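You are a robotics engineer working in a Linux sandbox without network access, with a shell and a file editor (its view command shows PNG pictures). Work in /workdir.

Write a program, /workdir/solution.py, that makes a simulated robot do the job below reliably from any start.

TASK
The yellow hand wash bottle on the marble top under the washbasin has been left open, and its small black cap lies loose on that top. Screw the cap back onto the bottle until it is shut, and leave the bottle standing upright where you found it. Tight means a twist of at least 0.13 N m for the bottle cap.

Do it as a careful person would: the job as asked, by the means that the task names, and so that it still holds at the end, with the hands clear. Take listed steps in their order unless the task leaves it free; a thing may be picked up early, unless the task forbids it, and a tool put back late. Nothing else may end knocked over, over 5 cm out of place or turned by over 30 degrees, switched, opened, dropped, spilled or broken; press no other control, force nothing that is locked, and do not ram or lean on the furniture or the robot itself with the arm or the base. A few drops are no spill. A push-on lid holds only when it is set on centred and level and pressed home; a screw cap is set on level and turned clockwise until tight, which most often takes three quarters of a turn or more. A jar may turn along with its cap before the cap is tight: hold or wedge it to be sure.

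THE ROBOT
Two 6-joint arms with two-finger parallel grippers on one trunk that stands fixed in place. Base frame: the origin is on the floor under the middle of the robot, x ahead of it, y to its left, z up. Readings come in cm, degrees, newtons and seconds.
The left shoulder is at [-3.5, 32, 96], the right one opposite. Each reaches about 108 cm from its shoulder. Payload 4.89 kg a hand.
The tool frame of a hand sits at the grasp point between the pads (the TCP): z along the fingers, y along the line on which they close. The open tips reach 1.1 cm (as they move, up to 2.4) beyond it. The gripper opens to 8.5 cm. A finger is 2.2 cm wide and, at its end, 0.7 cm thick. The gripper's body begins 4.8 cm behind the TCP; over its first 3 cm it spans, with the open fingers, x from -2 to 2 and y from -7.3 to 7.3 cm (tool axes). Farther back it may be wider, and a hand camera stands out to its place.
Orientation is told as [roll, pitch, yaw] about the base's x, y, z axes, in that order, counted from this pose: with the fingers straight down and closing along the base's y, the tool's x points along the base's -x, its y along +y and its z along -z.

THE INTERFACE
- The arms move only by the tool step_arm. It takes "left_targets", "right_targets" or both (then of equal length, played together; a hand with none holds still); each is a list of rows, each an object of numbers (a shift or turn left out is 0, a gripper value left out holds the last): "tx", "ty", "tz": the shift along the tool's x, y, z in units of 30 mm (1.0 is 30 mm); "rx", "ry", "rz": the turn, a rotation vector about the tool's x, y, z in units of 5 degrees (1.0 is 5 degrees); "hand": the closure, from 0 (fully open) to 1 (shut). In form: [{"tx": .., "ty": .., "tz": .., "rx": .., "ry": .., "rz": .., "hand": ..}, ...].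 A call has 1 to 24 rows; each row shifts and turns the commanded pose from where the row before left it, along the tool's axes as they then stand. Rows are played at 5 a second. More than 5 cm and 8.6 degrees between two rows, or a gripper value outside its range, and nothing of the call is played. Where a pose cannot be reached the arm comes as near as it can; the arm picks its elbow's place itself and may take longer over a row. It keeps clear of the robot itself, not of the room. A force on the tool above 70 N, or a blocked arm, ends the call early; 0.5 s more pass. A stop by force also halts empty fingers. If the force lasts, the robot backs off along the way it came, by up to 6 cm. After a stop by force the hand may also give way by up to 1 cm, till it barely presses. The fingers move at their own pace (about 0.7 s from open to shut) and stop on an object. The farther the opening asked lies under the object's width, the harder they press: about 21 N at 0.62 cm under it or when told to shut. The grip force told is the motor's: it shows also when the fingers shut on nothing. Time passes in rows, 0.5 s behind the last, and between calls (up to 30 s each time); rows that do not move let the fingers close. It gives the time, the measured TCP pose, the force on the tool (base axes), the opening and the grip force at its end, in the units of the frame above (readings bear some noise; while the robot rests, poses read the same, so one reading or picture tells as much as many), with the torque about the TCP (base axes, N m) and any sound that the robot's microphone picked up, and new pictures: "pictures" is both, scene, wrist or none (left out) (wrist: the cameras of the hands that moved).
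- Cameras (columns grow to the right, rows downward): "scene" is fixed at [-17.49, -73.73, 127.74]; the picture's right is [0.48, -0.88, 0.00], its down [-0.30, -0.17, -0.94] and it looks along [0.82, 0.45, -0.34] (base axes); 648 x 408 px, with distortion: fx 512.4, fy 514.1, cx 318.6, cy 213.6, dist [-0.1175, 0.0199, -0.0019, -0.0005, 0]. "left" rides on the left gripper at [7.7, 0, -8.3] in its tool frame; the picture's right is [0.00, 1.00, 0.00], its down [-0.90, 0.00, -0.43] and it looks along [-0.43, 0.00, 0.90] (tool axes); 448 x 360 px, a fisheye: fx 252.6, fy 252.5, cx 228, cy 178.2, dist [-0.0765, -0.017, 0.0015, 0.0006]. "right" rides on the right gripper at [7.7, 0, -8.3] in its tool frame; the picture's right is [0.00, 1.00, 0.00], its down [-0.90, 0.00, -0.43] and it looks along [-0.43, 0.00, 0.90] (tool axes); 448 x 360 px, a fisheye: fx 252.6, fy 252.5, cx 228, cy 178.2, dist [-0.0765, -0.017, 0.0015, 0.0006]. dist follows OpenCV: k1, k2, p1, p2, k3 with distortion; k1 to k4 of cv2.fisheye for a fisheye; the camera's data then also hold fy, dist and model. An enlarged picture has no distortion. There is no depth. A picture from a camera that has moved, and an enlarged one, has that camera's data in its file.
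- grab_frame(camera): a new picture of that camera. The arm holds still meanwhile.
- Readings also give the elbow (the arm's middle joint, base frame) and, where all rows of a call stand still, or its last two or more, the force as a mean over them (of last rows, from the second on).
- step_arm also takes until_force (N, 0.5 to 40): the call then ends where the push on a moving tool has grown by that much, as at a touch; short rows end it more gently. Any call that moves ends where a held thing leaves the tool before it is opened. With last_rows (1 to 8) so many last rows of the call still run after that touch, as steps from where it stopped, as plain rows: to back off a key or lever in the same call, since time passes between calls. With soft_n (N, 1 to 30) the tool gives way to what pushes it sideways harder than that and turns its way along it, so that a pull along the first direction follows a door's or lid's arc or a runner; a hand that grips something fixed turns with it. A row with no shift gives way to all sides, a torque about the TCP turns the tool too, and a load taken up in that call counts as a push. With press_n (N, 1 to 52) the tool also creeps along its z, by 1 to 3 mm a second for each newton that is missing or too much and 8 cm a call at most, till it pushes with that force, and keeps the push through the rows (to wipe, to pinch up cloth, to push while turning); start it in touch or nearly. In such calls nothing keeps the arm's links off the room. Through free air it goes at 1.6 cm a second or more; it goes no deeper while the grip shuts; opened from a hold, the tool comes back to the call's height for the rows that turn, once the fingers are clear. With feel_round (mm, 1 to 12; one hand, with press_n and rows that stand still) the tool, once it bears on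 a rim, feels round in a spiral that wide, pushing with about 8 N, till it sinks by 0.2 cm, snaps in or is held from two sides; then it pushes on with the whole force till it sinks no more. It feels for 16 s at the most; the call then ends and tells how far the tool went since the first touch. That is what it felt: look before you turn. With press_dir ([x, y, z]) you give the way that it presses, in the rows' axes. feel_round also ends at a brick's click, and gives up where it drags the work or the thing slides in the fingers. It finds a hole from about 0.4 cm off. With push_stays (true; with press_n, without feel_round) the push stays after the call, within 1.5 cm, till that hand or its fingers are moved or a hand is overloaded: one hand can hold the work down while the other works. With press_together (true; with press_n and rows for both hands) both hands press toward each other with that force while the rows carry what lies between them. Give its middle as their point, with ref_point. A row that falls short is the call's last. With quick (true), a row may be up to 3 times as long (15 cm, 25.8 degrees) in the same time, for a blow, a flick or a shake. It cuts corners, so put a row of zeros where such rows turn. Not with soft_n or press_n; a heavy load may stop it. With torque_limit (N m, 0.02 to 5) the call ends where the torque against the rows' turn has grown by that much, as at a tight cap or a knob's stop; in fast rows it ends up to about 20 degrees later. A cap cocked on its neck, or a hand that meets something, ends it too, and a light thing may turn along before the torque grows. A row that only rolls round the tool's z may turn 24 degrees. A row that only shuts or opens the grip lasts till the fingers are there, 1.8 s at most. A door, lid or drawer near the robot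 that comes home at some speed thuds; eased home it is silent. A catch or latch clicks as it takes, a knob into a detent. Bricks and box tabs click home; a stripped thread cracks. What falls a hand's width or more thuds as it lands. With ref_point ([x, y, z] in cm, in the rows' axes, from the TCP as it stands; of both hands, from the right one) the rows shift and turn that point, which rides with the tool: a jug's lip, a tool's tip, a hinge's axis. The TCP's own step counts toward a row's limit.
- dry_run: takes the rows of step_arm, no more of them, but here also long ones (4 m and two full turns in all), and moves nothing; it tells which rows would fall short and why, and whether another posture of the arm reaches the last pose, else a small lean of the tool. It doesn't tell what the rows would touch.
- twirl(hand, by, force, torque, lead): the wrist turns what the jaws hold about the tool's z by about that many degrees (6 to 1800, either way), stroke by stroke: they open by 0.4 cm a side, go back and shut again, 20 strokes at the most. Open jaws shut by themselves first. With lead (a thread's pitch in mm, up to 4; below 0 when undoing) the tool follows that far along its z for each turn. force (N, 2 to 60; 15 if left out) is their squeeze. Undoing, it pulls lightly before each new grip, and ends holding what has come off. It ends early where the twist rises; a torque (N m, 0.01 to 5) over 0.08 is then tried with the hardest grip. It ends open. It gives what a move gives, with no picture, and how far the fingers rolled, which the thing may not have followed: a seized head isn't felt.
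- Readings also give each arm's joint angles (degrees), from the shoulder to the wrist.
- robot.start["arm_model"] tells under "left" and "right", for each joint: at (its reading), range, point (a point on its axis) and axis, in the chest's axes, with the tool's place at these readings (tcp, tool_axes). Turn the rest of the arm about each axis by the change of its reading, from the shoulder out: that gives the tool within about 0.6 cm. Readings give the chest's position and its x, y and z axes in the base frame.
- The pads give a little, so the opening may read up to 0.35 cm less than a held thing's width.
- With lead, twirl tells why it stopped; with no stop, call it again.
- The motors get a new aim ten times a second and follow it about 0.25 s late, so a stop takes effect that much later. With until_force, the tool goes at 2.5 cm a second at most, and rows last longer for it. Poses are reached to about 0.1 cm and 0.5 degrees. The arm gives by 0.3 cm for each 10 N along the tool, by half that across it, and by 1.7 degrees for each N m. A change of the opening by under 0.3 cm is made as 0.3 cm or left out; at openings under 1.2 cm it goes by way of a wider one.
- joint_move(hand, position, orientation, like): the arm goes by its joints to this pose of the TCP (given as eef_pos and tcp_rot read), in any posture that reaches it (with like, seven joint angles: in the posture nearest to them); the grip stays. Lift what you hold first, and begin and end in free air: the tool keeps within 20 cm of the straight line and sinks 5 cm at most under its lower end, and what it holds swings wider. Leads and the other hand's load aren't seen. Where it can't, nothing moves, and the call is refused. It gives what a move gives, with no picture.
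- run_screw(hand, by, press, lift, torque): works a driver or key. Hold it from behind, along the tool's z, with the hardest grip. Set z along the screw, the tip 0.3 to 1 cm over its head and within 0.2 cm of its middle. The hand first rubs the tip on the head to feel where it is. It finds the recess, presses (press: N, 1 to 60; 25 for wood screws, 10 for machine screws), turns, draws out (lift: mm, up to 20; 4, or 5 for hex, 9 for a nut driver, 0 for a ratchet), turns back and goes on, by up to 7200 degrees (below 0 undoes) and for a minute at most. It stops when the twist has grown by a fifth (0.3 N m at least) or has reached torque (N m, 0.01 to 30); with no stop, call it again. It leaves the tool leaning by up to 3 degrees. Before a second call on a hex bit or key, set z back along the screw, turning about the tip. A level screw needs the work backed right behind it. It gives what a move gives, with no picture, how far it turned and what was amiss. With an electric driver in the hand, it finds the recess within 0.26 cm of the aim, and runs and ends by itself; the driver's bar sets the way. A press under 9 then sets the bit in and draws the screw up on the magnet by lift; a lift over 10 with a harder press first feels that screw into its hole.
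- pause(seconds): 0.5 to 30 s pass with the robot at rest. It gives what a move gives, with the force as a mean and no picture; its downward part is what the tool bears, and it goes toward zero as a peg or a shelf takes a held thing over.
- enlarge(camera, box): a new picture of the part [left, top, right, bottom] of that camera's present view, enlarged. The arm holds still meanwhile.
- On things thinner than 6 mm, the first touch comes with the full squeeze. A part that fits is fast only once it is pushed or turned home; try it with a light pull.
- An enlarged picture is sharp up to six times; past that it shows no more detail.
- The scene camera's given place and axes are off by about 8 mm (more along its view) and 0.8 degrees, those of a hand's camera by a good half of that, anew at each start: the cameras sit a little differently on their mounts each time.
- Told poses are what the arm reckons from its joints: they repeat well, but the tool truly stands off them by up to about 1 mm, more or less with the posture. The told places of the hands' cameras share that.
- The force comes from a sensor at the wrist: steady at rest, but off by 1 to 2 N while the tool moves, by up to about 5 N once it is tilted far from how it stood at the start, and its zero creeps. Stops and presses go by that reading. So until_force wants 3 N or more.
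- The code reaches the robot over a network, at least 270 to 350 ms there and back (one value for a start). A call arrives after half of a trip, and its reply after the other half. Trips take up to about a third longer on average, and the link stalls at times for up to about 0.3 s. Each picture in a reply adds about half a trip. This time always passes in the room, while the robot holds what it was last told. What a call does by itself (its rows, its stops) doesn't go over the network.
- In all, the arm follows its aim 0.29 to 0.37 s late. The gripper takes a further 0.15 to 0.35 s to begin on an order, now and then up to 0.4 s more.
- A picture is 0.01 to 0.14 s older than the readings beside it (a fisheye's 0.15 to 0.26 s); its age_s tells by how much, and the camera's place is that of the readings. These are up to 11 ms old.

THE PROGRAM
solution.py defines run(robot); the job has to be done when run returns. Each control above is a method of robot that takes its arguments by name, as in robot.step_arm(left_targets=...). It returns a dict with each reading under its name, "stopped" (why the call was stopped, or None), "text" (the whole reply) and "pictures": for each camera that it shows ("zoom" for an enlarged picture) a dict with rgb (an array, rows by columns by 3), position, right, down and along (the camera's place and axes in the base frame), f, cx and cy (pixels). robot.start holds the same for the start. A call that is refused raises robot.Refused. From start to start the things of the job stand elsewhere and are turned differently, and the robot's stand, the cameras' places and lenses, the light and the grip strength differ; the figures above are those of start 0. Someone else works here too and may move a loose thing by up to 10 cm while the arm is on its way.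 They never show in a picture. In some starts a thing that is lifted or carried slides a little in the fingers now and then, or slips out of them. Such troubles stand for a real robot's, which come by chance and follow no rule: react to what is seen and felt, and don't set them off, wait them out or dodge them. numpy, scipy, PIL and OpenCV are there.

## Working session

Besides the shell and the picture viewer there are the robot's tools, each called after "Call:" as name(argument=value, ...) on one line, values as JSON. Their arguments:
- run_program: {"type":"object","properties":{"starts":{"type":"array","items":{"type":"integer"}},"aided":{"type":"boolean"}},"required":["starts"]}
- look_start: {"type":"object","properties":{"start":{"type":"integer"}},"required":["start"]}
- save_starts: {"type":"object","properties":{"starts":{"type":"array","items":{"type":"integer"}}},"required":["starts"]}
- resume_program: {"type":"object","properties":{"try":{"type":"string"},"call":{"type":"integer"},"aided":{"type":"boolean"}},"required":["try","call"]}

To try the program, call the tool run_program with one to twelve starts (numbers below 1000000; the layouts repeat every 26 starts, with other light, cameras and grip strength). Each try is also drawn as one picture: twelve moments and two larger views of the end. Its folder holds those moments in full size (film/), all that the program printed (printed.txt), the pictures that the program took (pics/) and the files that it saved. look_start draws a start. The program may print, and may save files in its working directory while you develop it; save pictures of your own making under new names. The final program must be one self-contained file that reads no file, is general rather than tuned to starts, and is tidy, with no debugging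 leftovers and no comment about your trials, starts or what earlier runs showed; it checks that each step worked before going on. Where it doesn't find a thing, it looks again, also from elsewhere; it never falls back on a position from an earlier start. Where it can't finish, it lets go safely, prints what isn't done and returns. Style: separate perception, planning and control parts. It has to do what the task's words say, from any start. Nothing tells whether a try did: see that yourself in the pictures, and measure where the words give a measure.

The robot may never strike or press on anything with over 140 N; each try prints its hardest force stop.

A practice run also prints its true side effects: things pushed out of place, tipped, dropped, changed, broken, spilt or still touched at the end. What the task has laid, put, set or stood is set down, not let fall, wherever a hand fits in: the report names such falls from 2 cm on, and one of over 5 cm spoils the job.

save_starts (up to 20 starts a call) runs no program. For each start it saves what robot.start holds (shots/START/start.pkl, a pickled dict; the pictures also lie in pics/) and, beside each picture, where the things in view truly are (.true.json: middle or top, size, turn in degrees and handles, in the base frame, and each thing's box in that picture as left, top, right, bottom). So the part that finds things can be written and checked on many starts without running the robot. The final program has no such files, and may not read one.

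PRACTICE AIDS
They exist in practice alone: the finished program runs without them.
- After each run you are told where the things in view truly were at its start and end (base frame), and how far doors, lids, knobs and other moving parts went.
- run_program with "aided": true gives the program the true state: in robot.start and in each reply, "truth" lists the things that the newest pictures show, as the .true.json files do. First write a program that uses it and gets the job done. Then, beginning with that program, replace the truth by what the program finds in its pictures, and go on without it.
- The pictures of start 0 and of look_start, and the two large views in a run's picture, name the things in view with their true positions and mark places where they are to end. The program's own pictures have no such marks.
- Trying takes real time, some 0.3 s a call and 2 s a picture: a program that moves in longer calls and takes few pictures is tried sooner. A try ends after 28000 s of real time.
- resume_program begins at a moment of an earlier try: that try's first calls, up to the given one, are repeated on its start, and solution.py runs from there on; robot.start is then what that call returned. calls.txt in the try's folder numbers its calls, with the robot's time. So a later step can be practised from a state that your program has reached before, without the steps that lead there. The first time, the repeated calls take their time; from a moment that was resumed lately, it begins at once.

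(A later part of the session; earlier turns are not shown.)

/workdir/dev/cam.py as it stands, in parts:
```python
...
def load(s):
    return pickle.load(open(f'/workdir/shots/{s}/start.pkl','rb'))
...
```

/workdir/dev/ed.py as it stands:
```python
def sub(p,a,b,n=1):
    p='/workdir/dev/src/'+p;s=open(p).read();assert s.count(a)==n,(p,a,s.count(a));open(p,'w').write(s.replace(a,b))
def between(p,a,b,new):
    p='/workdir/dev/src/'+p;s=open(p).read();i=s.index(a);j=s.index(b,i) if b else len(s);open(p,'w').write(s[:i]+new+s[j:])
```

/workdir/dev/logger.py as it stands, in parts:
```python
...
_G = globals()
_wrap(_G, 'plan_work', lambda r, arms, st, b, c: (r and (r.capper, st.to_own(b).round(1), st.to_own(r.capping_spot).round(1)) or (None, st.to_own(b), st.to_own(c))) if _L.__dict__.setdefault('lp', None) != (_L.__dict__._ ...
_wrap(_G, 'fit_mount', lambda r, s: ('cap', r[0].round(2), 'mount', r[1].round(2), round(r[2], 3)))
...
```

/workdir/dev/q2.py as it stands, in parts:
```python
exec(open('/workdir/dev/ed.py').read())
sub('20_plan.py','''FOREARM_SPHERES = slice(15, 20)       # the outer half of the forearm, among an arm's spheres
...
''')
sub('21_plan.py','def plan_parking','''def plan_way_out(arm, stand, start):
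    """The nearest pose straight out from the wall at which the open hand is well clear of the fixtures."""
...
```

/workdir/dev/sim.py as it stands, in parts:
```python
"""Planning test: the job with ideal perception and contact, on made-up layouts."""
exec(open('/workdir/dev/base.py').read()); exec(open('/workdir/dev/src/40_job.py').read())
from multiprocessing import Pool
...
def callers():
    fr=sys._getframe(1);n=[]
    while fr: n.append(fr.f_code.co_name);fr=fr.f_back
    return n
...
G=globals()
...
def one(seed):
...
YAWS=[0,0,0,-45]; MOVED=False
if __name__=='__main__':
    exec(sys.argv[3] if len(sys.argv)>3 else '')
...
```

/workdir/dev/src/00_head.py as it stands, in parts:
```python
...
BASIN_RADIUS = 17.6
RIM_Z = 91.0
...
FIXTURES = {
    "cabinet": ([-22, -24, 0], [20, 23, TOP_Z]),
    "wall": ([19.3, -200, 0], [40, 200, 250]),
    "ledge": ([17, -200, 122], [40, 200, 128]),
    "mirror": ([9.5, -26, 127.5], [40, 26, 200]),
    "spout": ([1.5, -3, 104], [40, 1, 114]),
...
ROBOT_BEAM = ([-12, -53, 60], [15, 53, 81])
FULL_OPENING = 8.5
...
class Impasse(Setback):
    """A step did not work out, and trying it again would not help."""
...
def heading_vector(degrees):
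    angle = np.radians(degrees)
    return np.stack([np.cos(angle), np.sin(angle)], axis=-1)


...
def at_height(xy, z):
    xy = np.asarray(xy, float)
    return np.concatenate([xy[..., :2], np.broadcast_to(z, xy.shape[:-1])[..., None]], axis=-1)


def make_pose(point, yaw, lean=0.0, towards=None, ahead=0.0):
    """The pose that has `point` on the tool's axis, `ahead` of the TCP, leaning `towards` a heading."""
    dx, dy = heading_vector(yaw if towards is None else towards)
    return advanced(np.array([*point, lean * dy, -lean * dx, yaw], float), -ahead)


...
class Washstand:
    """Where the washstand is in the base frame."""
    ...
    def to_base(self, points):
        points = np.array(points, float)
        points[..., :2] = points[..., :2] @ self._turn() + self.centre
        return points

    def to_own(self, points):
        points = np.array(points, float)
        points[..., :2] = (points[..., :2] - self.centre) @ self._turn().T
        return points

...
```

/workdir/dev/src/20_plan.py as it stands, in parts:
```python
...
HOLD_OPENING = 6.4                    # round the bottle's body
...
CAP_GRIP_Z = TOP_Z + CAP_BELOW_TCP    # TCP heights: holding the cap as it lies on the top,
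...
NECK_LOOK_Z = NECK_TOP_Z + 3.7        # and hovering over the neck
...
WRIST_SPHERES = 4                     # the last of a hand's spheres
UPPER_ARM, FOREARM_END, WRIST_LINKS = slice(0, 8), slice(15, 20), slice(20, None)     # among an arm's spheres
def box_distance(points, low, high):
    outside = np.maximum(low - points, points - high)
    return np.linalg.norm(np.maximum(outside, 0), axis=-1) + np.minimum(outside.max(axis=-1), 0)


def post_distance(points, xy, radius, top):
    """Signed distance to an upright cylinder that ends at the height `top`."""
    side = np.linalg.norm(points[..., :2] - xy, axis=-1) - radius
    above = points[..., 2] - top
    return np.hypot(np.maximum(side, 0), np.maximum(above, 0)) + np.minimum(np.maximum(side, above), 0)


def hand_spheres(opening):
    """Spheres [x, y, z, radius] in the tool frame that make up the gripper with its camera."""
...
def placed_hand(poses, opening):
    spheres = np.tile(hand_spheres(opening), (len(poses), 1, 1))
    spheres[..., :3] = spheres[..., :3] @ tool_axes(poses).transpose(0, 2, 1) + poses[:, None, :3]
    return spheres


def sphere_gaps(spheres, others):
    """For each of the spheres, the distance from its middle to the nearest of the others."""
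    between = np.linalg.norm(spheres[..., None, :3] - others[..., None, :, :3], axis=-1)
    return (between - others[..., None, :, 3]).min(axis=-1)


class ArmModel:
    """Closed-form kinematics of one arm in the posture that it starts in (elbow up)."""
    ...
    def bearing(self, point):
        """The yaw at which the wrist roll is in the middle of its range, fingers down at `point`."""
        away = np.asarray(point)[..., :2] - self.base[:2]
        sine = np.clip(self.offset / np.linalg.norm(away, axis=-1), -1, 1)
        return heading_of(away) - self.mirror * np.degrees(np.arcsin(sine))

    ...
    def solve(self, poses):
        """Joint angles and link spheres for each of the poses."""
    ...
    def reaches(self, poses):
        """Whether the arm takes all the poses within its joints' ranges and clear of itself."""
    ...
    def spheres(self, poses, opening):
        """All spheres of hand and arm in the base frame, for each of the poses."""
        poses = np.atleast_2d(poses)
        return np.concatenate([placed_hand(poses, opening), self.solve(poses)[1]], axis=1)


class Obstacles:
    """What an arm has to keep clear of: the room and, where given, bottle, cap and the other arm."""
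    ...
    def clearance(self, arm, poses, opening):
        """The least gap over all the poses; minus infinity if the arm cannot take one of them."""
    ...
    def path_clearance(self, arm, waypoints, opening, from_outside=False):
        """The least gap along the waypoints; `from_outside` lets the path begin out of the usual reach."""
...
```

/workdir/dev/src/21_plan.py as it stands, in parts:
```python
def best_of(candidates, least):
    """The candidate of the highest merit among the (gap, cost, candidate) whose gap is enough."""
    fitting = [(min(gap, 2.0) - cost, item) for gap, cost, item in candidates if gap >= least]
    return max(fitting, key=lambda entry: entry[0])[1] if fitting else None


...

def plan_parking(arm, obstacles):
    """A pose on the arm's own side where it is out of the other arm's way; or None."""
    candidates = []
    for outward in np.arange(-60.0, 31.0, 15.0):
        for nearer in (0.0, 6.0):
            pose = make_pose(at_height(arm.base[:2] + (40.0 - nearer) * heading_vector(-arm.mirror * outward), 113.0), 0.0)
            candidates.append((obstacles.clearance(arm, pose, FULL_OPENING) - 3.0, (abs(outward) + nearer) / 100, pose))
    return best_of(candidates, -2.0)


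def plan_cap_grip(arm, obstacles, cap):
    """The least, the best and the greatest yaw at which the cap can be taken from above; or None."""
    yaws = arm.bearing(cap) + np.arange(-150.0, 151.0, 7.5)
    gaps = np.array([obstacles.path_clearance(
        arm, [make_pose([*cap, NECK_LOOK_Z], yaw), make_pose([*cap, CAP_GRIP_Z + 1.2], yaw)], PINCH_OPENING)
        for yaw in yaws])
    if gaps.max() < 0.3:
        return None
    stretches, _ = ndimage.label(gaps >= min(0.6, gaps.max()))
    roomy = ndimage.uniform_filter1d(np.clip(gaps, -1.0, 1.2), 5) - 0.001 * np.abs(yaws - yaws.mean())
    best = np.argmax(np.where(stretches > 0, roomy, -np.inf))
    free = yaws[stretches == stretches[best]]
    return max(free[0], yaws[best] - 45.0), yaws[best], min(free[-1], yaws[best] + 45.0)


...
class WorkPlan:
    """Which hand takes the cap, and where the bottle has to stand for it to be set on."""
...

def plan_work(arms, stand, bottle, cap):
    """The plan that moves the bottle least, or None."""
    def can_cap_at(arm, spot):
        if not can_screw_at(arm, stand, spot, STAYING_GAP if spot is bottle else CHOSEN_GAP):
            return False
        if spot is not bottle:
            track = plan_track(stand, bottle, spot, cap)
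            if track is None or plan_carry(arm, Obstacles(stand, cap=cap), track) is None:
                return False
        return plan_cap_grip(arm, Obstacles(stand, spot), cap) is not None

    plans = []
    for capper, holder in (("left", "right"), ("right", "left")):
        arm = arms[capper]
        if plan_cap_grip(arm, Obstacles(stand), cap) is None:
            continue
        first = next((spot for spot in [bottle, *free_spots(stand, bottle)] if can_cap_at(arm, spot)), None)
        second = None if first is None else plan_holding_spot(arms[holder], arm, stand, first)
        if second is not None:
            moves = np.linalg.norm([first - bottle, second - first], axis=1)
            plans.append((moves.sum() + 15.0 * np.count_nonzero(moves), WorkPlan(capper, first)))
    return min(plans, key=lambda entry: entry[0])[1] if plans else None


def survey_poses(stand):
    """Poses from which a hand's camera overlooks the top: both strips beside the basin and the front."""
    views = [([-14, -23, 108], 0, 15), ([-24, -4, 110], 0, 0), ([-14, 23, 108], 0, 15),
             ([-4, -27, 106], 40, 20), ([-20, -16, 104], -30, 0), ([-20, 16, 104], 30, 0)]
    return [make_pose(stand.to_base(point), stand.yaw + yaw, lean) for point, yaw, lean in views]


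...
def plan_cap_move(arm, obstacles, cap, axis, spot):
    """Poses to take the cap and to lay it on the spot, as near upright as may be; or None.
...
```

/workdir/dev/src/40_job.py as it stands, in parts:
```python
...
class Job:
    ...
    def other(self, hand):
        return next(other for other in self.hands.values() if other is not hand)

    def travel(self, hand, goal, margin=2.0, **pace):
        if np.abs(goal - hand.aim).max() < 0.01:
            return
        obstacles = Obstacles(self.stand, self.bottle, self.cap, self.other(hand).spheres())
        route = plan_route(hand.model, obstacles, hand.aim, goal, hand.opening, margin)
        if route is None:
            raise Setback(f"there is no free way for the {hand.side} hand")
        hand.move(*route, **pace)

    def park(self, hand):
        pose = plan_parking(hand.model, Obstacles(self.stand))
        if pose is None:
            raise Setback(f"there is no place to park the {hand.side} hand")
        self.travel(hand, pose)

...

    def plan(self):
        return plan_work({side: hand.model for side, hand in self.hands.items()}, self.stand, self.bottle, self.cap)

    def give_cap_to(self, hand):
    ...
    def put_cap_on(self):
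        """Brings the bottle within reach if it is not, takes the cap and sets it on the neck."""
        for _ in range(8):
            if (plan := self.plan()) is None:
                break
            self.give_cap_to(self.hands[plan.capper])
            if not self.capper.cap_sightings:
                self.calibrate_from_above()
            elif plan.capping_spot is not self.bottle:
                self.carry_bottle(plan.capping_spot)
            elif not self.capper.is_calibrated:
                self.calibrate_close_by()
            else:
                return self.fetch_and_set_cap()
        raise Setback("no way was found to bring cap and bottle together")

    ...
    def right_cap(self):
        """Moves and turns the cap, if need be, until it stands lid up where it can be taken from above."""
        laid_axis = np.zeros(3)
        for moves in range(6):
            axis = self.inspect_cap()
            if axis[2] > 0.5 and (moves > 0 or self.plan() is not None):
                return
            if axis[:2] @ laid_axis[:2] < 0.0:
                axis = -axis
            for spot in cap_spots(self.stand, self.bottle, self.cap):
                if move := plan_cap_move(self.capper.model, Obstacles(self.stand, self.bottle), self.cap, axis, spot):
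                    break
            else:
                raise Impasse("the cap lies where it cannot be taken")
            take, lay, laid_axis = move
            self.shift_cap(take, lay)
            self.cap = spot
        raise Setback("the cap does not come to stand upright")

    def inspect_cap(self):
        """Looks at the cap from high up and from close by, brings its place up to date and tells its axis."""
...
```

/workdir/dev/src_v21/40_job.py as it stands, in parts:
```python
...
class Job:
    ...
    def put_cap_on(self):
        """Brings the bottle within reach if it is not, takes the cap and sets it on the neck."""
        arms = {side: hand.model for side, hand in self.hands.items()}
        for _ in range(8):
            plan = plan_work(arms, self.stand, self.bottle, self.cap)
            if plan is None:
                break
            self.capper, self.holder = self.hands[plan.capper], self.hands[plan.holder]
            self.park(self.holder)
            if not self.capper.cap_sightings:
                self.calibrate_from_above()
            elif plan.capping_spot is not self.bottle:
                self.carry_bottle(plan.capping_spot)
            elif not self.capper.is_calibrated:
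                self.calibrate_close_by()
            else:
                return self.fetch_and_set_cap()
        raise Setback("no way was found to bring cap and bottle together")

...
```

```bash
cd /workdir; cat > dev/q.py <<'EOF'
exec(open('/workdir/dev/base.py').read())
D0=load(1)
arms={k:ArmModel(D0,k) for k in('left','right')}
arm=arms['right']
print(arm.ranges, arm.upper,arm.fore,arm.offset,arm.link,arm.tool)
for r in (30,33,36,38,40,42,45):
  for z in (CAP_GRIP_Z+1.2,85,NECK_LOOK_Z):
    p=at_height(arm.base[:2]+r*heading_vector(-20),z)
    out=[]
    for dy in (-120,-60,0,60,120):
        pose=make_pose(p,arm.bearing(p)+dy)[None]
        j,links=arm.solve(pose)
        hand=placed_hand(pose,HOLD_OPENING)
        fingers, wrist = hand[:, :-WRIST_SPHERES], np.concatenate([hand, links[:, WRIST_LINKS]], axis=1)
        out.append((round((sphere_gaps(fingers, links[:, FOREARM_END]) - fingers[..., 3]).min(),1), round((sphere_gaps(wrist, links[:, UPPER_ARM]) - wrist[..., 3]).min(),1),round((box_distance(arm.spheres(pose,3.8)[0][:,:3],*ROBOT_BEAM)-arm.spheres(pose,3.8)[0][:,3]).min(),1)))
    print(r,round(z),j[0].round(),[tuple(map(float,o)) for o in out])
EOF
python dev/q.py
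```

```text
[[-165.  165.]
 [ -90.  107.]
 [  18.  159.]
 [ -61.  268.]
 [  20.  155.]
 [-170.  170.]] 42.50281864212036 39.20278651717978 13.395405 10.005327000000007 24.202439999999996
30 80 [ -47.   -4.  154.  150.   90. -120.] [(10.3, 6.0, 8.5), (10.3, 6.0, 8.5), (10.3, 6.0, 8.5), (10.0, 6.0, 8.5), (10.3, 6.0, 8.5)]
30 85 [ -47.  -15.  150.  135.   90. -120.] [(10.3, 8.3, 8.5), (10.3, 8.3, 8.5), (10.3, 8.3, 8.5), (10.0, 8.3, 8.5), (10.3, 8.3, 8.5)]
30 97 [ -47.  -29.  137.  108.   90. -120.] [(10.3, 15.1, 8.5), (10.3, 15.1, 8.5), (10.3, 13.5, 8.5), (10.0, 15.1, 8.5), (10.3, 15.1, 8.5)]
33 80 [ -44.    1.  149.  150.   90. -120.] [(10.3, 8.8, 8.5), (10.3, 8.8, 8.5), (10.3, 8.8, 8.5), (10.0, 8.8, 8.5), (10.3, 8.8, 8.5)]
33 85 [ -44.   -9.  146.  137.   90. -120.] [(10.3, 10.5, 8.5), (10.3, 10.5, 8.5), (10.3, 10.5, 8.5), (10.0, 10.5, 8.5), (10.3, 10.5, 8.5)]
33 97 [ -44.  -23.  134.  111.   90. -120.] [(10.3, 17.0, 8.5), (10.3, 17.0, 8.5), (10.3, 16.5, 8.5), (10.0, 17.0, 8.5), (10.3, 17.0, 8.5)]
36 80 [ -42.    5.  145.  149.   90. -120.] [(10.3, 11.2, 8.5), (10.3, 11.2, 8.5), (10.3, 11.2, 8.5), (10.0, 11.2, 8.5), (10.3, 11.2, 8.5)]
36 85 [ -42.   -4.  142.  138.   90. -120.] [(10.3, 12.7, 8.5), (10.3, 12.7, 8.5), (10.3, 12.7, 8.5), (10.0, 12.7, 8.5), (10.3, 12.7, 8.5)]
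36 97 [ -42.  -17.  130.  113.   90. -120.] [(10.3, 18.4, 8.5), (10.3, 18.4, 8.5), (10.3, 18.4, 8.5), (10.0, 18.4, 8.5), (10.3, 18.4, 8.5)]
38 80 [ -41.    7.  142.  149.   90. -120.] [(10.3, 12.8, 8.5), (10.3, 12.8, 8.5), (10.3, 12.8, 8.5), (10.0, 12.8, 8.5), (10.3, 12.8, 8.5)]
38 85 [ -41.   -1.  139.  138.   90. -120.] [(10.3, 14.2, 8.5), (10.3, 14.2, 8.5), (10.3, 14.2, 8.5), (10.0, 14.2, 8.5), (10.3, 14.2, 8.5)]
38 97 [ -41.  -14.  128.  114.   90. -120.] [(10.3, 19.4, 8.5), (10.3, 19.4, 8.5), (10.3, 19.4, 8.5), (10.0, 19.4, 8.5), (10.3, 19.4, 8.5)]
40 80 [ -40.    9.  139.  148.   90. -120.] [(10.3, 14.4, 8.5), (10.3, 14.4, 8.5), (10.3, 14.4, 8.5), (10.0, 14.4, 8.5), (10.3, 14.4, 8.5)]
40 85 [ -40.    2.  136.  138.   90. -120.] [(10.3, 15.8, 8.5), (10.3, 15.8, 8.5), (10.3, 15.8, 8.5), (10.0, 15.8, 8.5), (10.3, 15.8, 8.5)]
40 97 [ -40.  -11.  126.  115.   90. -120.] [(10.3, 20.4, 8.5), (10.3, 20.4, 8.5), (10.3, 20.4, 8.5), (10.0, 20.4, 8.5), (10.3, 20.4, 8.5)]
42 80 [ -39.   12.  136.  147.   90. -120.] [(10.3, 16.0, 8.5), (10.3, 16.0, 8.5), (10.3, 16.0, 8.5), (10.0, 16.0, 8.5), (10.3, 16.0, 8.5)]
42 85 [ -39.    5.  133.  138.   90. -120.] [(10.3, 17.2, 8.5), (10.3, 17.2, 8.5), (10.3, 17.2, 8.5), (10.0, 17.2, 8.5), (10.3, 17.2, 8.5)]
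42 97 [ -39.   -8.  123.  115.   90. -120.] [(10.3, 21.5, 8.5), (10.3, 21.5, 8.5), (10.3, 21.5, 8.5), (10.0, 21.5, 8.5), (10.3, 21.5, 8.5)]
45 80 [ -37.   15.  131.  146.   90. -120.] [(10.3, 18.2, 8.5), (10.3, 18.2, 8.5), (10.3, 18.2, 8.5), (10.0, 18.2, 8.5), (10.3, 18.2, 8.5)]
45 85 [ -37.    9.  129.  137.   90. -120.] [(10.3, 19.1, 8.5), (10.3, 19.1, 8.5), (10.3, 19.1, 8.5), (10.0, 19.1, 8.5), (10.3, 19.1, 8.5)]
45 97 [ -37.   -3.  119.  116.   90. -120.] [(10.3, 22.8, 8.5), (10.3, 22.8, 8.5), (10.3, 22.8, 8.5), (10.0, 22.8, 8.5), (10.3, 22.8, 8.5)]
```

```bash
cd /workdir; cat > dev/q.py <<'EOF'
exec(open('/workdir/dev/base.py').read())
D0=load(1)
arms={k:ArmModel(D0,k) for k in('left','right')}
arm=arms['right']
def why(arm,st,pose,op=3.8):
    sp=arm.spheres(pose,op)[0]; own=st.to_own(sp[:,:3])
    g={k:box_distance(own,*b)-sp[:,3] for k,b in FIXTURES.items()}
    g['basin']=post_distance(own,0.,BASIN_RADIUS,RIM_Z)-sp[:,3]; g['beam']=box_distance(sp[:,:3],*ROBOT_BEAM)-sp[:,3]
    k=min(g,key=lambda k:g[k].min()); i=g[k].argmin()
    return k,round(g[k].min(),1),i-len(hand_spheres(op)),own[i].round(),arm.reaches(pose)
for c in ([55,-10],[50,-10],[55,-15],[60,-10],[45,-5],[60,-5]):
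    st=Washstand(np.zeros(2),-45); cap=st.to_base(np.array(c,float)); st=Washstand(st.to_base(np.array(c)+[15.56,19.34]),-45)
    print(c,[why(arm,st,make_pose([*cap,z],arm.bearing(cap))) for z in (CAP_GRIP_Z+1.2,NECK_LOOK_Z)])
EOF
python dev/q.py; cat dev/roomdef.py | head -40
```

```text
[55, -10] [('cabinet', np.float64(1.5), np.int64(-47), array([-15., -22.,  78.]), False), ('basin', np.float64(6.2), np.int64(-46), array([-15., -17.,  95.]), True)]
[50, -10] [('cabinet', np.float64(1.5), np.int64(-47), array([-15., -22.,  78.]), False), ('basin', np.float64(6.3), np.int64(-46), array([-15., -17.,  95.]), True)]
[55, -15] [('cabinet', np.float64(1.5), np.int64(-47), array([-15., -22.,  78.]), False), ('basin', np.float64(6.1), np.int64(-46), array([-14., -17.,  95.]), True)]
[60, -10] [('cabinet', np.float64(1.5), np.int64(-47), array([-15., -22.,  78.]), True), ('basin', np.float64(6.2), np.int64(-46), array([-15., -17.,  95.]), True)]
[45, -5] [('cabinet', np.float64(1.5), np.int64(-47), array([-14., -21.,  78.]), False), ('basin', np.float64(6.7), np.int64(-46), array([-16., -17.,  95.]), True)]
[60, -5] [('cabinet', np.float64(1.5), np.int64(-47), array([-14., -21.,  78.]), True), ('basin', np.float64(6.4), np.int64(-46), array([-15., -17.,  95.]), True)]
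W=35.5
L=[seg([-4.5,-4.5,76.6],[W,-4.5,76.6],[W,43.5,76.6],[-4.5,43.5,76.6],[-4.5,-4.5,76.6]),circ([15.5,20],18.3,91.5),circ([0,0],1.22,78,10),circ([15.2,-1.4],1,93.4,10),
   seg([W,-60,122],[W,60,122]), seg([W-8,-2,130],[W-8,40,130]),seg([W,-2,130],[W-8,-2,130],[W-8,-2,150]),seg([W,20,111],[17,20,111],[17,20,106]),seg([27.5,-52,80],[27.5,-20,80],[W,-20,80])]
```

```bash
cd /workdir; cat > dev/q.py <<'EOF'
exec(open('/workdir/dev/base.py').read())
D0=load(1)
arms={k:ArmModel(D0,k) for k in('left','right')}
arm=arms['right']
print(arm.base)
for cap in ([31.8,-46],[35.36,-49.5],[38.9,-45.9]):
    pose=make_pose([*cap,CAP_GRIP_Z+1.2],arm.bearing(np.array(cap)))[None]
    j,links=arm.solve(pose)
    hand=placed_hand(pose,HOLD_OPENING)
    fingers, wrist = hand[:, :-WRIST_SPHERES], np.concatenate([hand, links[:, WRIST_LINKS]], axis=1)
    print(j,(sphere_gaps(fingers, links[:, FOREARM_END]) - fingers[..., 3]).min(),(sphere_gaps(wrist, links[:, UPPER_ARM]) - wrist[..., 3]).min(),arm.reaches(pose))
print(D0['arm_model']['right'])
EOF
python dev/q.py
```

```text
[  6.01 -42.02  95.99]
[[-39.66 -11.99 159.22 147.23  90.     0.  ]] 10.286557263709067 2.410323276035541 False
[[-40.55  -3.63 153.21 149.58  90.     0.  ]] 10.286557263709057 6.228932256742787 True
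[[-30.59   0.77 149.04 149.81  90.     0.  ]] 10.28655726370906 8.860435527962508 True
{'at': [14.46, 4.86, 0.0, 82.5, 87.37, 89.99, 14.43], 'range': [[-170.0, 170.0], [-95.0, 112.0], [0.0, 0.0], [2.0, 164.0], [-66.0, 273.0], [-170.0, 170.0], [-175.0, 175.0]], 'point': [[6.0, -42.0, 0.0], [2.55, -28.64, 0.0], [2.55, -28.64, 0.0], [9.31, -40.42, 42.35], [47.23, -30.64, 44.16], [44.05, -18.35, 44.16], [53.74, -15.85, 34.16]], 'axis': [[0.0, 0.0, 1.0], [-0.2498, 0.9683, 0.0], [0.0, 0.0, 0.0], [-0.2498, 0.9683, 0.0], [0.2498, -0.9683, 0.0], [-0.9683, -0.2498, -0.0002], [0.0002, 0.0002, -1.0]], 'slides': [False, False, False, False, False, False, False], 'tcp': [53.74, -15.84, 19.96], 'tool_axes': [[-1.0, -0.0006, -0.0002], [-0.0006, 1.0, 0.0002], [0.0002, 0.0002, -1.0]]}
```

```bash
cd /workdir; python - <<'EOF'
exec(open('/workdir/dev/ed.py').read())
sub('40_job.py','''    def plan(self):
        return plan_work({side: hand.model for side, hand in self.hands.items()}, self.stand, self.bottle, self.cap)
''','''    def plan(self, cap):
        return plan_work({side: hand.model for side, hand in self.hands.items()}, self.stand, self.bottle, cap)
''')
sub('40_job.py','if (plan := self.plan()) is None:','if (plan := self.plan(self.cap)) is None:')
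sub('40_job.py','''        for moves in range(6):
            axis = self.inspect_cap()
            if axis[2] > 0.5 and (moves > 0 or self.plan() is not None):
                return
''','''        for _ in range(6):
            axis = self.inspect_cap()
            if axis[2] > 0.5 and self.plan(self.cap) is not None:
                return
''')
sub('40_job.py','''                if move := plan_cap_move(self.capper.model, Obstacles(self.stand, self.bottle), self.cap, axis, spot):
                    break
            else:
                raise Impasse("the cap lies where it cannot be taken")
''','''                move = plan_cap_move(self.capper.model, Obstacles(self.stand, self.bottle), self.cap, axis, spot)
                if move is not None and self.plan(spot) is not None:
                    break
            else:
                raise Impasse("the cap lies where it cannot be brought to the bottle")
''')
EOF
cat > dev/q.py <<'EOF'
import sys; sys.argv=['x']
src=open('/workdir/dev/sim.py').read().replace("if __name__=='__main__':","if 0:")
exec(src)
_pr=plan_route
def pr(arm,ob,start,goal,op,margin):
    r=_pr(arm,ob,start,goal,op,margin)
    print('route',arm.mirror,start,goal,'ends',round(ob.clearance(arm,start[None],op),1),round(ob.clearance(arm,goal[None],op),1),r and round(ob.path_clearance(arm,[start,*r],op),1),callers()[2:5],file=sys.stderr)
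    return r
G['plan_route']=pr
print(one(3))
EOF
python dev/q.py 2>&1 | head -30
```

```text
route -1.0 [ 50.7  -6.1 107.9   0.    0.    0. ] [ 46.  42. 113.   0.   0.   0.] ends 8.5 8.5 8.5 ['park', 'give_cap_to', 'put_cap_on']
route 1.0 [ 46.5 -45.2 109.1   0.    0.    0. ] [ 52.8 -38.9 100.1   0.    0.   42.8] ends 5.7 5.7 5.4 ['look_at', 'calibrate_from_above', 'put_cap_on']
route 1.0 [ 52.8 -38.9 100.1   0.    0.   42.8] [  42.5  -28.2   97.1    0.     0.  -119.4] ends 5.7 6.1 5.2 ['sight_cap', 'calibrate', 'calibrate_from_above']
route 1.0 [  42.5  -28.2   97.1    0.     0.  -119.4] [ 42.5 -28.2  97.1   0.    0.    0.6] ends 6.1 7.2 6.0 ['sight_cap', 'calibrate', 'calibrate_from_above']
route 1.0 [ 42.5 -28.2  97.1   0.    0.    0.6] [ 42.5 -28.2  97.1   0.    0.  120.6] ends 7.2 6.0 6.0 ['sight_cap', 'calibrate', 'calibrate_from_above']
route 1.0 [ 42.5 -28.2  97.1   0.    0.  120.6] [ 53.4 -39.5 100.1   0.    0.   45.5] ends 6.0 4.8 4.8 ['look_at', 'calibrate_from_above', 'put_cap_on']
route 1.0 [ 53.4 -39.5 100.1   0.    0.   45.5] [ 53.1 -39.4 100.1   0.    0.   83.9] ends 4.8 5.1 4.8 ['look_at', 'carry_bottle', 'put_cap_on']
route 1.0 [ 53.1 -39.4 100.1   0.    0.   83.9] [ 62.9 -49.9  97.7  -7.3 -18.6 -21.4] ends 5.1 1.4 1.4 ['carry_bottle', 'put_cap_on', 'close_bottle']
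route 1.0 [ 53.3 -42.4  97.7  -7.3 -18.6 -21.4] [ 51.4 -39.5 100.1   0.    0.  115.2] ends 2.0 4.7 2.0 ['look_at', 'carry_bottle', 'put_cap_on']
route 1.0 [ 51.4 -39.5 100.1   0.    0.  115.2] [ 46. -42. 113.   0.   0.   0.] ends 4.7 8.0 4.7 ['park', 'give_cap_to', 'put_cap_on']
route -1.0 [ 46.  42. 113.   0.   0.   0.] [ 45.1 -32.2 100.1   0.    0.   28.7] ends 8.5 -1.5 -1.5 ['look_at', 'calibrate_from_above', 'put_cap_on']
route -1.0 [ 45.1 -32.2 100.1   0.    0.   28.7] [  42.4  -28.5   97.1    0.     0.  -173. ] ends -1.5 2.2 -1.5 ['sight_cap', 'calibrate', 'calibrate_from_above']
route -1.0 [  42.4  -28.5   97.1    0.     0.  -173. ] [ 42.4 -28.5  97.1   0.    0.  -53. ] ends 2.2 2.2 2.2 ['sight_cap', 'calibrate', 'calibrate_from_above']
route -1.0 [ 42.4 -28.5  97.1   0.    0.  -53. ] [ 42.4 -28.5  97.1   0.    0.   67. ] ends 2.2 2.2 2.2 ['sight_cap', 'calibrate', 'calibrate_from_above']
route -1.0 [ 42.4 -28.5  97.1   0.    0.   67. ] [ 45.1 -32.2 100.1   0.    0.   28.7] ends 2.2 -1.5 -1.5 ['look_at', 'calibrate_from_above', 'put_cap_on']
route -1.0 [ 45.1 -32.2 100.1   0.    0.   28.7] [ 43.6 -31.8 100.1   0.    0.   55.1] ends -1.5 -0.8 -1.5 ['look_at', 'carry_bottle', 'put_cap_on']
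route -1.0 [ 43.6 -31.8 100.1   0.    0.   55.1] [ 54.8 -40.6  97.4 -28.    1.1 -92.3] ends -0.8 2.1 -0.9 ['carry_bottle', 'put_cap_on', 'close_bottle']
route -1.0 [ 47.1 -32.6  97.4 -28.    1.1 -92.3] [ 47.  -35.1 100.1  -1.5 -17.9  -4.7] ends 2.1 -1.2 -1.2 ['look_at', 'carry_bottle', 'put_cap_on']
route -1.0 [ 47.  -35.1 100.1  -1.5 -17.9  -4.7] [ 44.7 -31.7 100.1   0.    0.   15.2] ends -1.2 -1.0 -1.2 ['look_at', 'cap_yaws', 'calibrate_close_by']
route -1.0 [ 44.7 -31.7 100.1   0.    0.   15.2] [ 42.6 -28.4  81.2   0.    0.  -22.8] ends -1.0 0.9 -1.0 ['sight_cap', 'calibrate', 'calibrate_close_by']
route -1.0 [ 42.6 -28.4  81.2   0.    0.  -22.8] [ 42.6 -28.4  81.2   0.    0.  -15.3] ends 0.9 1.2 0.9 ['sight_cap', 'calibrate', 'calibrate_close_by']
route -1.0 [ 42.6 -28.4  81.2   0.    0.  -15.3] [ 42.6 -28.4  81.2   0.    0.   -0.3] ends 1.2 0.7 0.7 ['sight_cap', 'calibrate', 'calibrate_close_by']
route -1.0 [ 42.6 -28.4  81.2   0.    0.   -0.3] [ 46.  42. 113.   0.   0.   0.] ends 0.7 8.5 0.7 ['park', 'give_cap_to', 'put_cap_on']
route 1.0 [ 46. -42. 113.   0.   0.   0.] [ 44.8 -31.8 100.1   0.    0.   15.4] ends 8.0 3.9 3.9 ['look_at', 'cap_yaws', 'calibrate_close_by']
route 1.0 [ 44.8 -31.8 100.1   0.    0.   15.4] [ 42.6 -28.3  81.2   0.    0.  -22. ] ends 3.9 1.0 1.0 ['sight_cap', 'calibrate', 'calibrate_close_by']
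route 1.0 [ 42.6 -28.3  81.2   0.    0.  -22. ] [ 42.6 -28.3  81.2   0.    0.  -14.5] ends 1.0 1.4 1.0 ['sight_cap', 'calibrate', 'calibrate_close_by']
route 1.0 [ 42.6 -28.3  81.2   0.    0.  -14.5] [ 42.6 -28.3  81.2   0.    0.    0.5] ends 1.4 0.7 0.7 ['sight_cap', 'calibrate', 'calibrate_close_by']
route 1.0 [ 42.6 -28.3  81.2   0.    0.    0.5] [ 47.2 -35.3 100.1   0.    0.   25.8] ends 0.7 4.0 0.7 ['look_at', 'measure_neck', 'fetch_and_set_cap']
route 1.0 [ 47.2 -35.3 100.1   0.    0.   25.8] [ 47.1 -35.3  97.1   0.    0.  -49.1] ends 4.0 1.3 1.3 ['measure_neck', 'fetch_and_set_cap', 'put_cap_on']
route 1.0 [ 47.1 -35.3  97.1   0.    0.  -49.1] [ 47.1 -35.3  97.1   0.    0.   25.9] ends 1.3 1.3 1.3 ['measure_neck', 'fetch_and_set_cap', 'put_cap_on']
```

```bash
cd /workdir; python - <<'EOF'
exec(open('/workdir/dev/ed.py').read())
between('21_plan.py','def plan_parking','def plan_cap_grip','''def plan_parking(arm, other, stand):
    """A pose on the arm's own side, as far as may be out of the other arm's way over the top; or None."""
    visits = [other.spheres(pose, FULL_OPENING)[0] for pose in survey_poses(stand) if other.reaches(pose)]
    obstacles = Obstacles(stand, other_arm=np.vstack(visits) if visits else None)
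    candidates = []
    for outward in np.arange(-60.0, 61.0, 15.0):
        for nearer in (0.0, 6.0):
            pose = make_pose([*(arm.base[:2] + (40.0 - nearer) * heading_vector(-arm.mirror * outward)), 113.0], 0.0)
            if Obstacles(stand).clearance(arm, pose, FULL_OPENING) >= 1.0:
                cost = (abs(outward) + nearer) / 100
                candidates.append((obstacles.clearance(arm, pose, FULL_OPENING) - 3.0, cost, pose))
    return best_of(candidates, -np.inf)


''')
sub('40_job.py','plan_parking(hand.model, Obstacles(self.stand))','plan_parking(hand.model, self.other(hand).model, self.stand)')
sub('40_job.py','''        return plan_work({side: hand.model for side, hand in self.hands.items()}, self.stand, self.bottle, cap)
''','''        arms = {side: hand.model for side, hand in self.hands.items()}
        return plan_work(arms, self.stand, self.bottle, cap, self.capper and self.capper.side)
''')
sub('21_plan.py','''def plan_work(arms, stand, bottle, cap):
    """The plan that moves the bottle least, or None."""''','''def plan_work(arms, stand, bottle, cap, favoured):
    """The plan that moves the bottle least, keeping to the favoured hand if that costs little; or None."""''')
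sub('21_plan.py','''            plans.append((moves.sum() + 15.0 * np.count_nonzero(moves), WorkPlan(capper, first)))''','''            cost = moves.sum() + 15.0 * np.count_nonzero(moves) - 14.0 * (capper == favoured)
            plans.append((cost, WorkPlan(capper, first)))''')
EOF
sed -i "s/lambda r, arms, st, b, c: (r and/lambda r, arms, st, b, c, f: (r and/" dev/logger.py
grep -n plan_work dev/*.py | head; timeout 560 python dev/sim.py 0 70
```

```text
dev/logger.py:49:_wrap(_G, 'plan_work', lambda r, arms, st, b, c, f: (r and (r.capper, st.to_own(b).round(1), st.to_own(r.capping_spot).round(1)) or (None, st.to_own(b), st.to_own(c))) if _L.__dict__.setdefault('lp', None) != (_L.__dict__.__setitem__('lp', r and (r.capper, r.capping_spot is b)) or _L.lp) or r is None else None)
dev/tmove.py:6:    p=plan_work(arms,st,b,c);A=arms[p.capper];ob=Obstacles(st,p.capping_spot)
dev/tplan.py:7:    t=time.time();p=plan_work(arms,st,b,c);t=time.time()-t
ok  0 yaw -45 c [60.  0.] b [ -8.  -21.4] cap [-15.6 -19.3] right gap (0.7, 'travel<sight_cap<calibrate') share 0.88 off 0.0 n 45 t 4 
ok  1 yaw 0 c [ 45. -10.] b [ -5.6 -18.9] cap [-15.6 -19.3] left gap (0.8, 'travel<set_cap_on<fetch_and_set_cap') share 0.81 off 0.0 n 50 t 5 
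ok  2 yaw -45 c [ 70. -10.] b [  8.7 -20.8] cap [-15.6 -19.3] right gap (0.7, 'travel<set_cap_on<fetch_and_set_cap') share 0.62 off 0.1 n 91 t 8 
ok  3 yaw -45 c [50. 10.] b [ 15.8 -19.6] cap [-15.6 -19.3] right gap (0.7, 'travel<set_cap_on<fetch_and_set_cap') share 0.62 off 0.1 n 92 t 11 
ok  4 yaw 0 c [60.  5.] b [  8.  -20.6] cap [-15.6 -19.3] left gap (0.7, 'travel<set_cap_on<fetch_and_set_cap') share 0.88 off 0.2 n 78 t 10 
ok  5 yaw 0 c [ 65. -10.] b [  4.1 -19.6] cap [-15.6 -19.3] left gap (0.8, 'travel<set_cap_on<fetch_and_set_cap') share 0.88 off 0.5 n 75 t 8 
ok  6 yaw -45 c [50.  5.] b [ -5.9 -21.2] cap [-15.6 -19.3] right gap (0.7, 'travel<set_cap_on<fetch_and_set_cap') share 0.85 off 0.2 n 65 t 7 
ok  7 yaw -45 c [60.  5.] b [ 10.8 -20. ] cap [-15.6 -19.3] right gap (0.7, 'travel<set_cap_on<fetch_and_set_cap') share 0.58 off 0.2 n 91 t 10 
ok  8 yaw 0 c [ 45. -10.] b [  3.2 -19.9] cap [-15.6 -19.3] left gap (0.8, 'travel<set_cap_on<fetch_and_set_cap') share 0.88 off 0.3 n 76 t 11 
ok  9 yaw 0 c [60. 15.] b [ 14.3 -15.9] cap [-15.6 -19.3] left gap (0.7, 'travel<set_cap_on<fetch_and_set_cap') share 0.88 off 0.2 n 80 t 11 
ok  10 yaw -45 c [ 70. -10.] b [ 12.1 -20.5] cap [-15.6 -19.3] right gap (0.7, 'travel<set_cap_on<fetch_and_set_cap') share 0.62 off 0.1 n 95 t 9 
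ok  11 yaw 0 c [40. 20.] b [  6.3 -21.3] cap [-15.6 -19.3] left gap (0.7, 'travel<set_cap_on<fetch_and_set_cap') share 0.88 off 0.1 n 87 t 10 
ok  12 yaw 0 c [45. 25.] b [ -4.2 -20.3] cap [-15.6 -19.3] left gap (0.8, 'travel<set_cap_on<fetch_and_set_cap') share 0.88 off 0.0 n 66 t 9 
ok  13 yaw -45 c [70.  5.] b [ 11.7 -19.8] cap [-15.6 -19.3] right gap (0.7, 'travel<set_cap_on<fetch_and_set_cap') share 0.88 off 0.2 n 91 t 8 
ok  14 yaw 0 c [ 40. -10.] b [ 14.6 -16.6] cap [-15.6 -19.3] left gap (0.7, 'haul<carry_bottle<put_bottle_back') share 0.88 off 0.3 n 82 t 11 
ok  15 yaw -45 c [65.  5.] b [ -0.2 -21.2] cap [-15.6 -19.3] right gap (0.7, 'travel<set_cap_on<fetch_and_set_cap') share 0.88 off 0.1 n 73 t 5 
ok  16 yaw 0 c [55. 20.] b [ -6.6 -19.2] cap [-15.6 -19.3] left gap (0.7, 'travel<set_cap_on<fetch_and_set_cap') share 0.85 off 0.0 n 47 t 6 
ok  17 yaw 0 c [ 65. -10.] b [  5.2 -19.1] cap [-15.6 -19.3] left gap (0.8, 'travel<set_cap_on<fetch_and_set_cap') share 0.56 off 0.8 n 74 t 8 
hm  18 yaw -45 c [ 55. -10.] b [ -1.8 -21. ] cap [-15.6 -19.3] right gap (-2.5, 'travel<shift_cap<_shift') share 0.00 off 0.1 n 97 t 19 ['Setback: no way was found to bring cap and bottle together.', 'The bottle is shut and stands at its place.']
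ok  19 yaw 0 c [50.  0.] b [ -2.  -21.1] cap [-15.6 -19.3] left gap (0.7, 'travel<set_cap_on<fetch_and_set_cap') share 0.88 off 0.0 n 50 t 9 
ok  20 yaw 0 c [40.  5.] b [ -7.2 -20.9] cap [-15.6 -19.3] left gap (0.8, 'travel<sight_cap<calibrate') share 0.85 off 0.0 n 48 t 6 
ok  21 yaw 0 c [65.  5.] b [  9.1 -20.9] cap [-15.6 -19.3] left gap (0.7, 'travel<set_cap_on<fetch_and_set_cap') share 0.88 off 0.1 n 77 t 11 
hm  22 yaw 0 c [35.  5.] b [ 16.2 -16. ] cap [-15.6 -19.3] left gap (0.4, 'carry_bottle<put_cap_on<close_bottle') share 0.88 off 0.1 n 93 t 26 ['Setback: the bottle cannot be carried from where it stands.', 'The bottle is shut and stands at its place.']
ok  23 yaw 0 c [60.  5.] b [ -5.7 -20.8] cap [-15.6 -19.3] left gap (0.8, 'travel<set_cap_on<fetch_and_set_cap') share 0.85 off 0.0 n 46 t 8 
ok  24 yaw 0 c [60.  0.] b [  0.6 -20.4] cap [-15.6 -19.3] left gap (0.7, 'travel<set_cap_on<fetch_and_set_cap') share 0.83 off 0.0 n 50 t 8 
ok  25 yaw 0 c [45. 15.] b [  6.4 -21. ] cap [-15.6 -19.3] left gap (0.7, 'travel<set_cap_on<fetch_and_set_cap') share 0.88 off 0.2 n 72 t 13 
ok  26 yaw 0 c [65.  0.] b [ 15.5 -18.1] cap [-15.6 -19.3] left gap (0.7, 'travel<set_cap_on<fetch_and_set_cap') share 0.88 off 0.2 n 81 t 9 
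ok  27 yaw 0 c [60. -5.] b [ -5.9 -19.4] cap [-15.6 -19.3] left gap (0.8, 'travel<set_cap_on<fetch_and_set_cap') share 0.88 off 0.0 n 47 t 6 
ok  28 yaw 0 c [65. -5.] b [ 10.5 -21.3] cap [-15.6 -19.3] left gap (0.7, 'travel<set_cap_on<fetch_and_set_cap') share 0.88 off 0.2 n 80 t 11 
ok  29 yaw 0 c [70.  0.] b [  6.6 -20. ] cap [-15.6 -19.3] left gap (0.7, 'travel<set_cap_on<fetch_and_set_cap') share 0.88 off 0.3 n 77 t 10 
ok  30 yaw 0 c [40. 20.] b [ 13.1 -19.4] cap [-15.6 -19.3] left gap (0.7, 'travel<set_cap_on<fetch_and_set_cap') share 0.88 off 0.2 n 96 t 12 
ok  31 yaw 0 c [70.  5.] b [  8.2 -18.4] cap [-15.6 -19.3] left gap (0.7, 'travel<set_cap_on<fetch_and_set_cap') share 0.88 off 0.3 n 78 t 9 
ok  32 yaw 0 c [60. 15.] b [ 15.8 -15.2] cap [-15.6 -19.3] left gap (0.7, 'travel<set_cap_on<fetch_and_set_cap') share 0.88 off 0.1 n 83 t 11 
ok  33 yaw -45 c [55. -5.] b [ 14.2 -19.8] cap [-15.6 -19.3] right gap (0.7, 'travel<set_cap_on<fetch_and_set_cap') share 0.88 off 0.4 n 94 t 11 
ok  34 yaw 0 c [35.  0.] b [  9.4 -21.4] cap [-15.6 -19.3] left gap (0.7, 'travel<set_cap_on<fetch_and_set_cap') share 0.88 off 0.1 n 80 t 15 
ok  35 yaw 0 c [45. 20.] b [ 14.8 -15.3] cap [-15.6 -19.3] left gap (0.7, 'travel<set_cap_on<fetch_and_set_cap') share 0.88 off 0.3 n 91 t 12 
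ok  36 yaw 0 c [40.  5.] b [ 13.8 -18.9] cap [-15.6 -19.3] left gap (0.7, 'travel<set_cap_on<fetch_and_set_cap') share 0.88 off 0.2 n 79 t 11 
ok  37 yaw 0 c [60. 15.] b [ -2.8 -20.7] cap [-15.6 -19.3] left gap (0.7, 'travel<set_cap_on<fetch_and_set_cap') share 0.88 off 0.0 n 49 t 10 
ok  38 yaw 0 c [50.  0.] b [  9.4 -17.4] cap [-15.6 -19.3] left gap (0.7, 'travel<set_cap_on<fetch_and_set_cap') share 0.54 off 0.9 n 80 t 12 
ok  39 yaw -45 c [ 60. -10.] b [ -5.5 -19.5] cap [-15.6 -19.3] right gap (0.8, 'travel<set_cap_on<fetch_and_set_cap') share 0.88 off 0.2 n 70 t 8 
hm  40 yaw 0 c [ 60. -10.] b [ 15.  -21.1] cap [-15.6 -19.3] right gap (0.7, 'travel<set_cap_on<fetch_and_set_cap') share 0.62 off 0.2 n 130 t 48 ['Setback: there is no place to look from.', 'The bottle is shut and stands at its place.']
ok  41 yaw 0 c [55. 15.] b [ 14.7 -21.1] cap [-15.6 -19.3] left gap (0.5, 'screw_home<tighten<close_bottle') share 0.88 off 0.1 n 78 t 16 
ok  42 yaw 0 c [65. 15.] b [ 12.9 -17. ] cap [-15.6 -19.3] left gap (0.7, 'travel<set_cap_on<fetch_and_set_cap') share 0.62 off 0.2 n 82 t 9 
ok  43 yaw 0 c [50. 25.] b [ -1.9 -19.7] cap [-15.6 -19.3] left gap (0.8, 'travel<set_cap_on<fetch_and_set_cap') share 0.81 off 0.9 n 68 t 7 
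ok  44 yaw 0 c [55. -5.] b [ 12.9 -20.4] cap [-15.6 -19.3] left gap (0.7, 'travel<set_cap_on<fetch_and_set_cap') share 0.88 off 0.2 n 82 t 11 
ok  45 yaw 0 c [55. 10.] b [ 10.9 -16.3] cap [-15.6 -19.3] left gap (0.7, 'travel<set_cap_on<fetch_and_set_cap') share 0.38 off 0.7 n 80 t 11 
ok  46 yaw 0 c [55.  5.] b [ 11.3 -21.1] cap [-15.6 -19.3] left gap (0.7, 'travel<set_cap_on<fetch_and_set_cap') share 0.88 off 0.3 n 81 t 12 
ok  47 yaw 0 c [60. 10.] b [  2.9 -20.8] cap [-15.6 -19.3] left gap (0.7, 'travel<set_cap_on<fetch_and_set_cap') share 0.88 off 0.0 n 51 t 10 
hm  48 yaw 0 c [70. 15.] b [ 13.  -17.7] cap [-15.6 -19.3] left gap (-inf, 'back_off<tighten<close_bottle') share 0.88 off 0.1 n 81 t 7 ['The bottle is shut and stands at its place.']
ok  49 yaw 0 c [70.  0.] b [ -8.5 -20.6] cap [-15.6 -19.3] left gap (0.7, 'travel<sight_cap<fetch_and_set_cap') share 0.88 off 0.0 n 43 t 5 
ok  50 yaw -45 c [ 65. -10.] b [  7.5 -21.1] cap [-15.6 -19.3] right gap (0.7, 'travel<set_cap_on<fetch_and_set_cap') share 0.88 off 0.2 n 89 t 8 
ok  51 yaw 0 c [40. 25.] b [ 11.2 -20.5] cap [-15.6 -19.3] left gap (0.7, 'travel<set_cap_on<fetch_and_set_cap') share 0.88 off 0.2 n 94 t 13 
ok  52 yaw -45 c [ 60. -10.] b [  4.2 -21.5] cap [-15.6 -19.3] right gap (0.7, 'travel<set_cap_on<fetch_and_set_cap') share 0.88 off 0.1 n 78 t 8 
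ok  53 yaw 0 c [60. 15.] b [ 10.6 -19.6] cap [-15.6 -19.3] left gap (0.7, 'travel<set_cap_on<fetch_and_set_cap') share 0.88 off 0.4 n 87 t 13 
ok  54 yaw 0 c [60.  5.] b [ -6.2 -21.3] cap [-15.6 -19.3] left gap (0.8, 'travel<set_cap_on<fetch_and_set_cap') share 0.88 off 0.0 n 48 t 6 
ok  55 yaw -45 c [65.  5.] b [ -3.4 -20. ] cap [-15.6 -19.3] right gap (0.7, 'travel<set_cap_on<fetch_and_set_cap') share 0.88 off 0.3 n 69 t 8 
ok  56 yaw 0 c [60.  5.] b [ 16.  -16.8] cap [-15.6 -19.3] left gap (0.7, 'travel<set_cap_on<fetch_and_set_cap') share 0.88 off 0.3 n 83 t 9 
ok  57 yaw 0 c [60. 20.] b [ 12.5 -19.3] cap [-15.6 -19.3] left gap (0.7, 'travel<set_cap_on<fetch_and_set_cap') share 0.62 off 0.2 n 89 t 16 
ok  58 yaw 0 c [45. 10.] b [ -2.8 -20.1] cap [-15.6 -19.3] left gap (0.8, 'travel<set_cap_on<fetch_and_set_cap') share 0.88 off 0.0 n 47 t 10 
ok  59 yaw -45 c [60.  5.] b [ -6. -19.] cap [-15.6 -19.3] right gap (0.8, 'travel<set_cap_on<fetch_and_set_cap') share 0.85 off 0.5 n 67 t 6 
ok  60 yaw 0 c [ 55. -10.] b [  4.4 -20.1] cap [-15.6 -19.3] left gap (0.7, 'travel<set_cap_on<fetch_and_set_cap') share 0.56 off 0.1 n 74 t 11 
BAD 61 yaw -45 c [50. -5.] b [ 16.4 -15. ] cap [-15.6 -19.3] left gap (-0.1, 'travel<park<clear_hands') share 1.00 off 0.0 n 14 t 43 ['Setback: no way was found to bring cap and bottle together.', 'Setback: there is no free way for the left hand.', 'Not done: the cap is not on the bottle.']
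ok  62 yaw 0 c [55. 10.] b [ 10.9 -19.6] cap [-15.6 -19.3] left gap (0.7, 'travel<set_cap_on<fetch_and_set_cap') share 0.88 off 0.1 n 83 t 12 
ok  63 yaw 0 c [50. 15.] b [ 13.2 -20.6] cap [-15.6 -19.3] left gap (0.6, 'screw_home<tighten<close_bottle') share 0.88 off 0.1 n 80 t 16 
ok  64 yaw 0 c [70. 20.] b [ -7.3 -19.4] cap [-15.6 -19.3] left gap (0.7, 'travel<sight_cap<calibrate') share 0.88 off 0.0 n 47 t 9 
ok  65 yaw 0 c [35. 10.] b [  0.6 -20. ] cap [-15.6 -19.3] left gap (0.7, 'travel<set_cap_on<fetch_and_set_cap') share 0.88 off 0.0 n 50 t 7 
ok  66 yaw 0 c [65.  5.] b [ 12.6 -20.8] cap [-15.6 -19.3] left gap (0.7, 'travel<set_cap_on<fetch_and_set_cap') share 0.88 off 0.2 n 81 t 11 
ok  67 yaw -45 c [55.  0.] b [  4.1 -19.6] cap [-15.6 -19.3] right gap (0.7, 'travel<set_cap_on<fetch_and_set_cap') share 0.48 off 0.4 n 77 t 7 
ok  68 yaw -45 c [70. 10.] b [  8.7 -20.7] cap [-15.6 -19.3] right gap (0.7, 'travel<set_cap_on<fetch_and_set_cap') share 0.58 off 0.3 n 89 t 9 
ok  69 yaw 0 c [55. 15.] b [ 13.1 -16.7] cap [-15.6 -19.3] left gap (0.6, 'screw_home<tighten<close_bottle') share 0.58 off 0.1 n 80 t 14 
```

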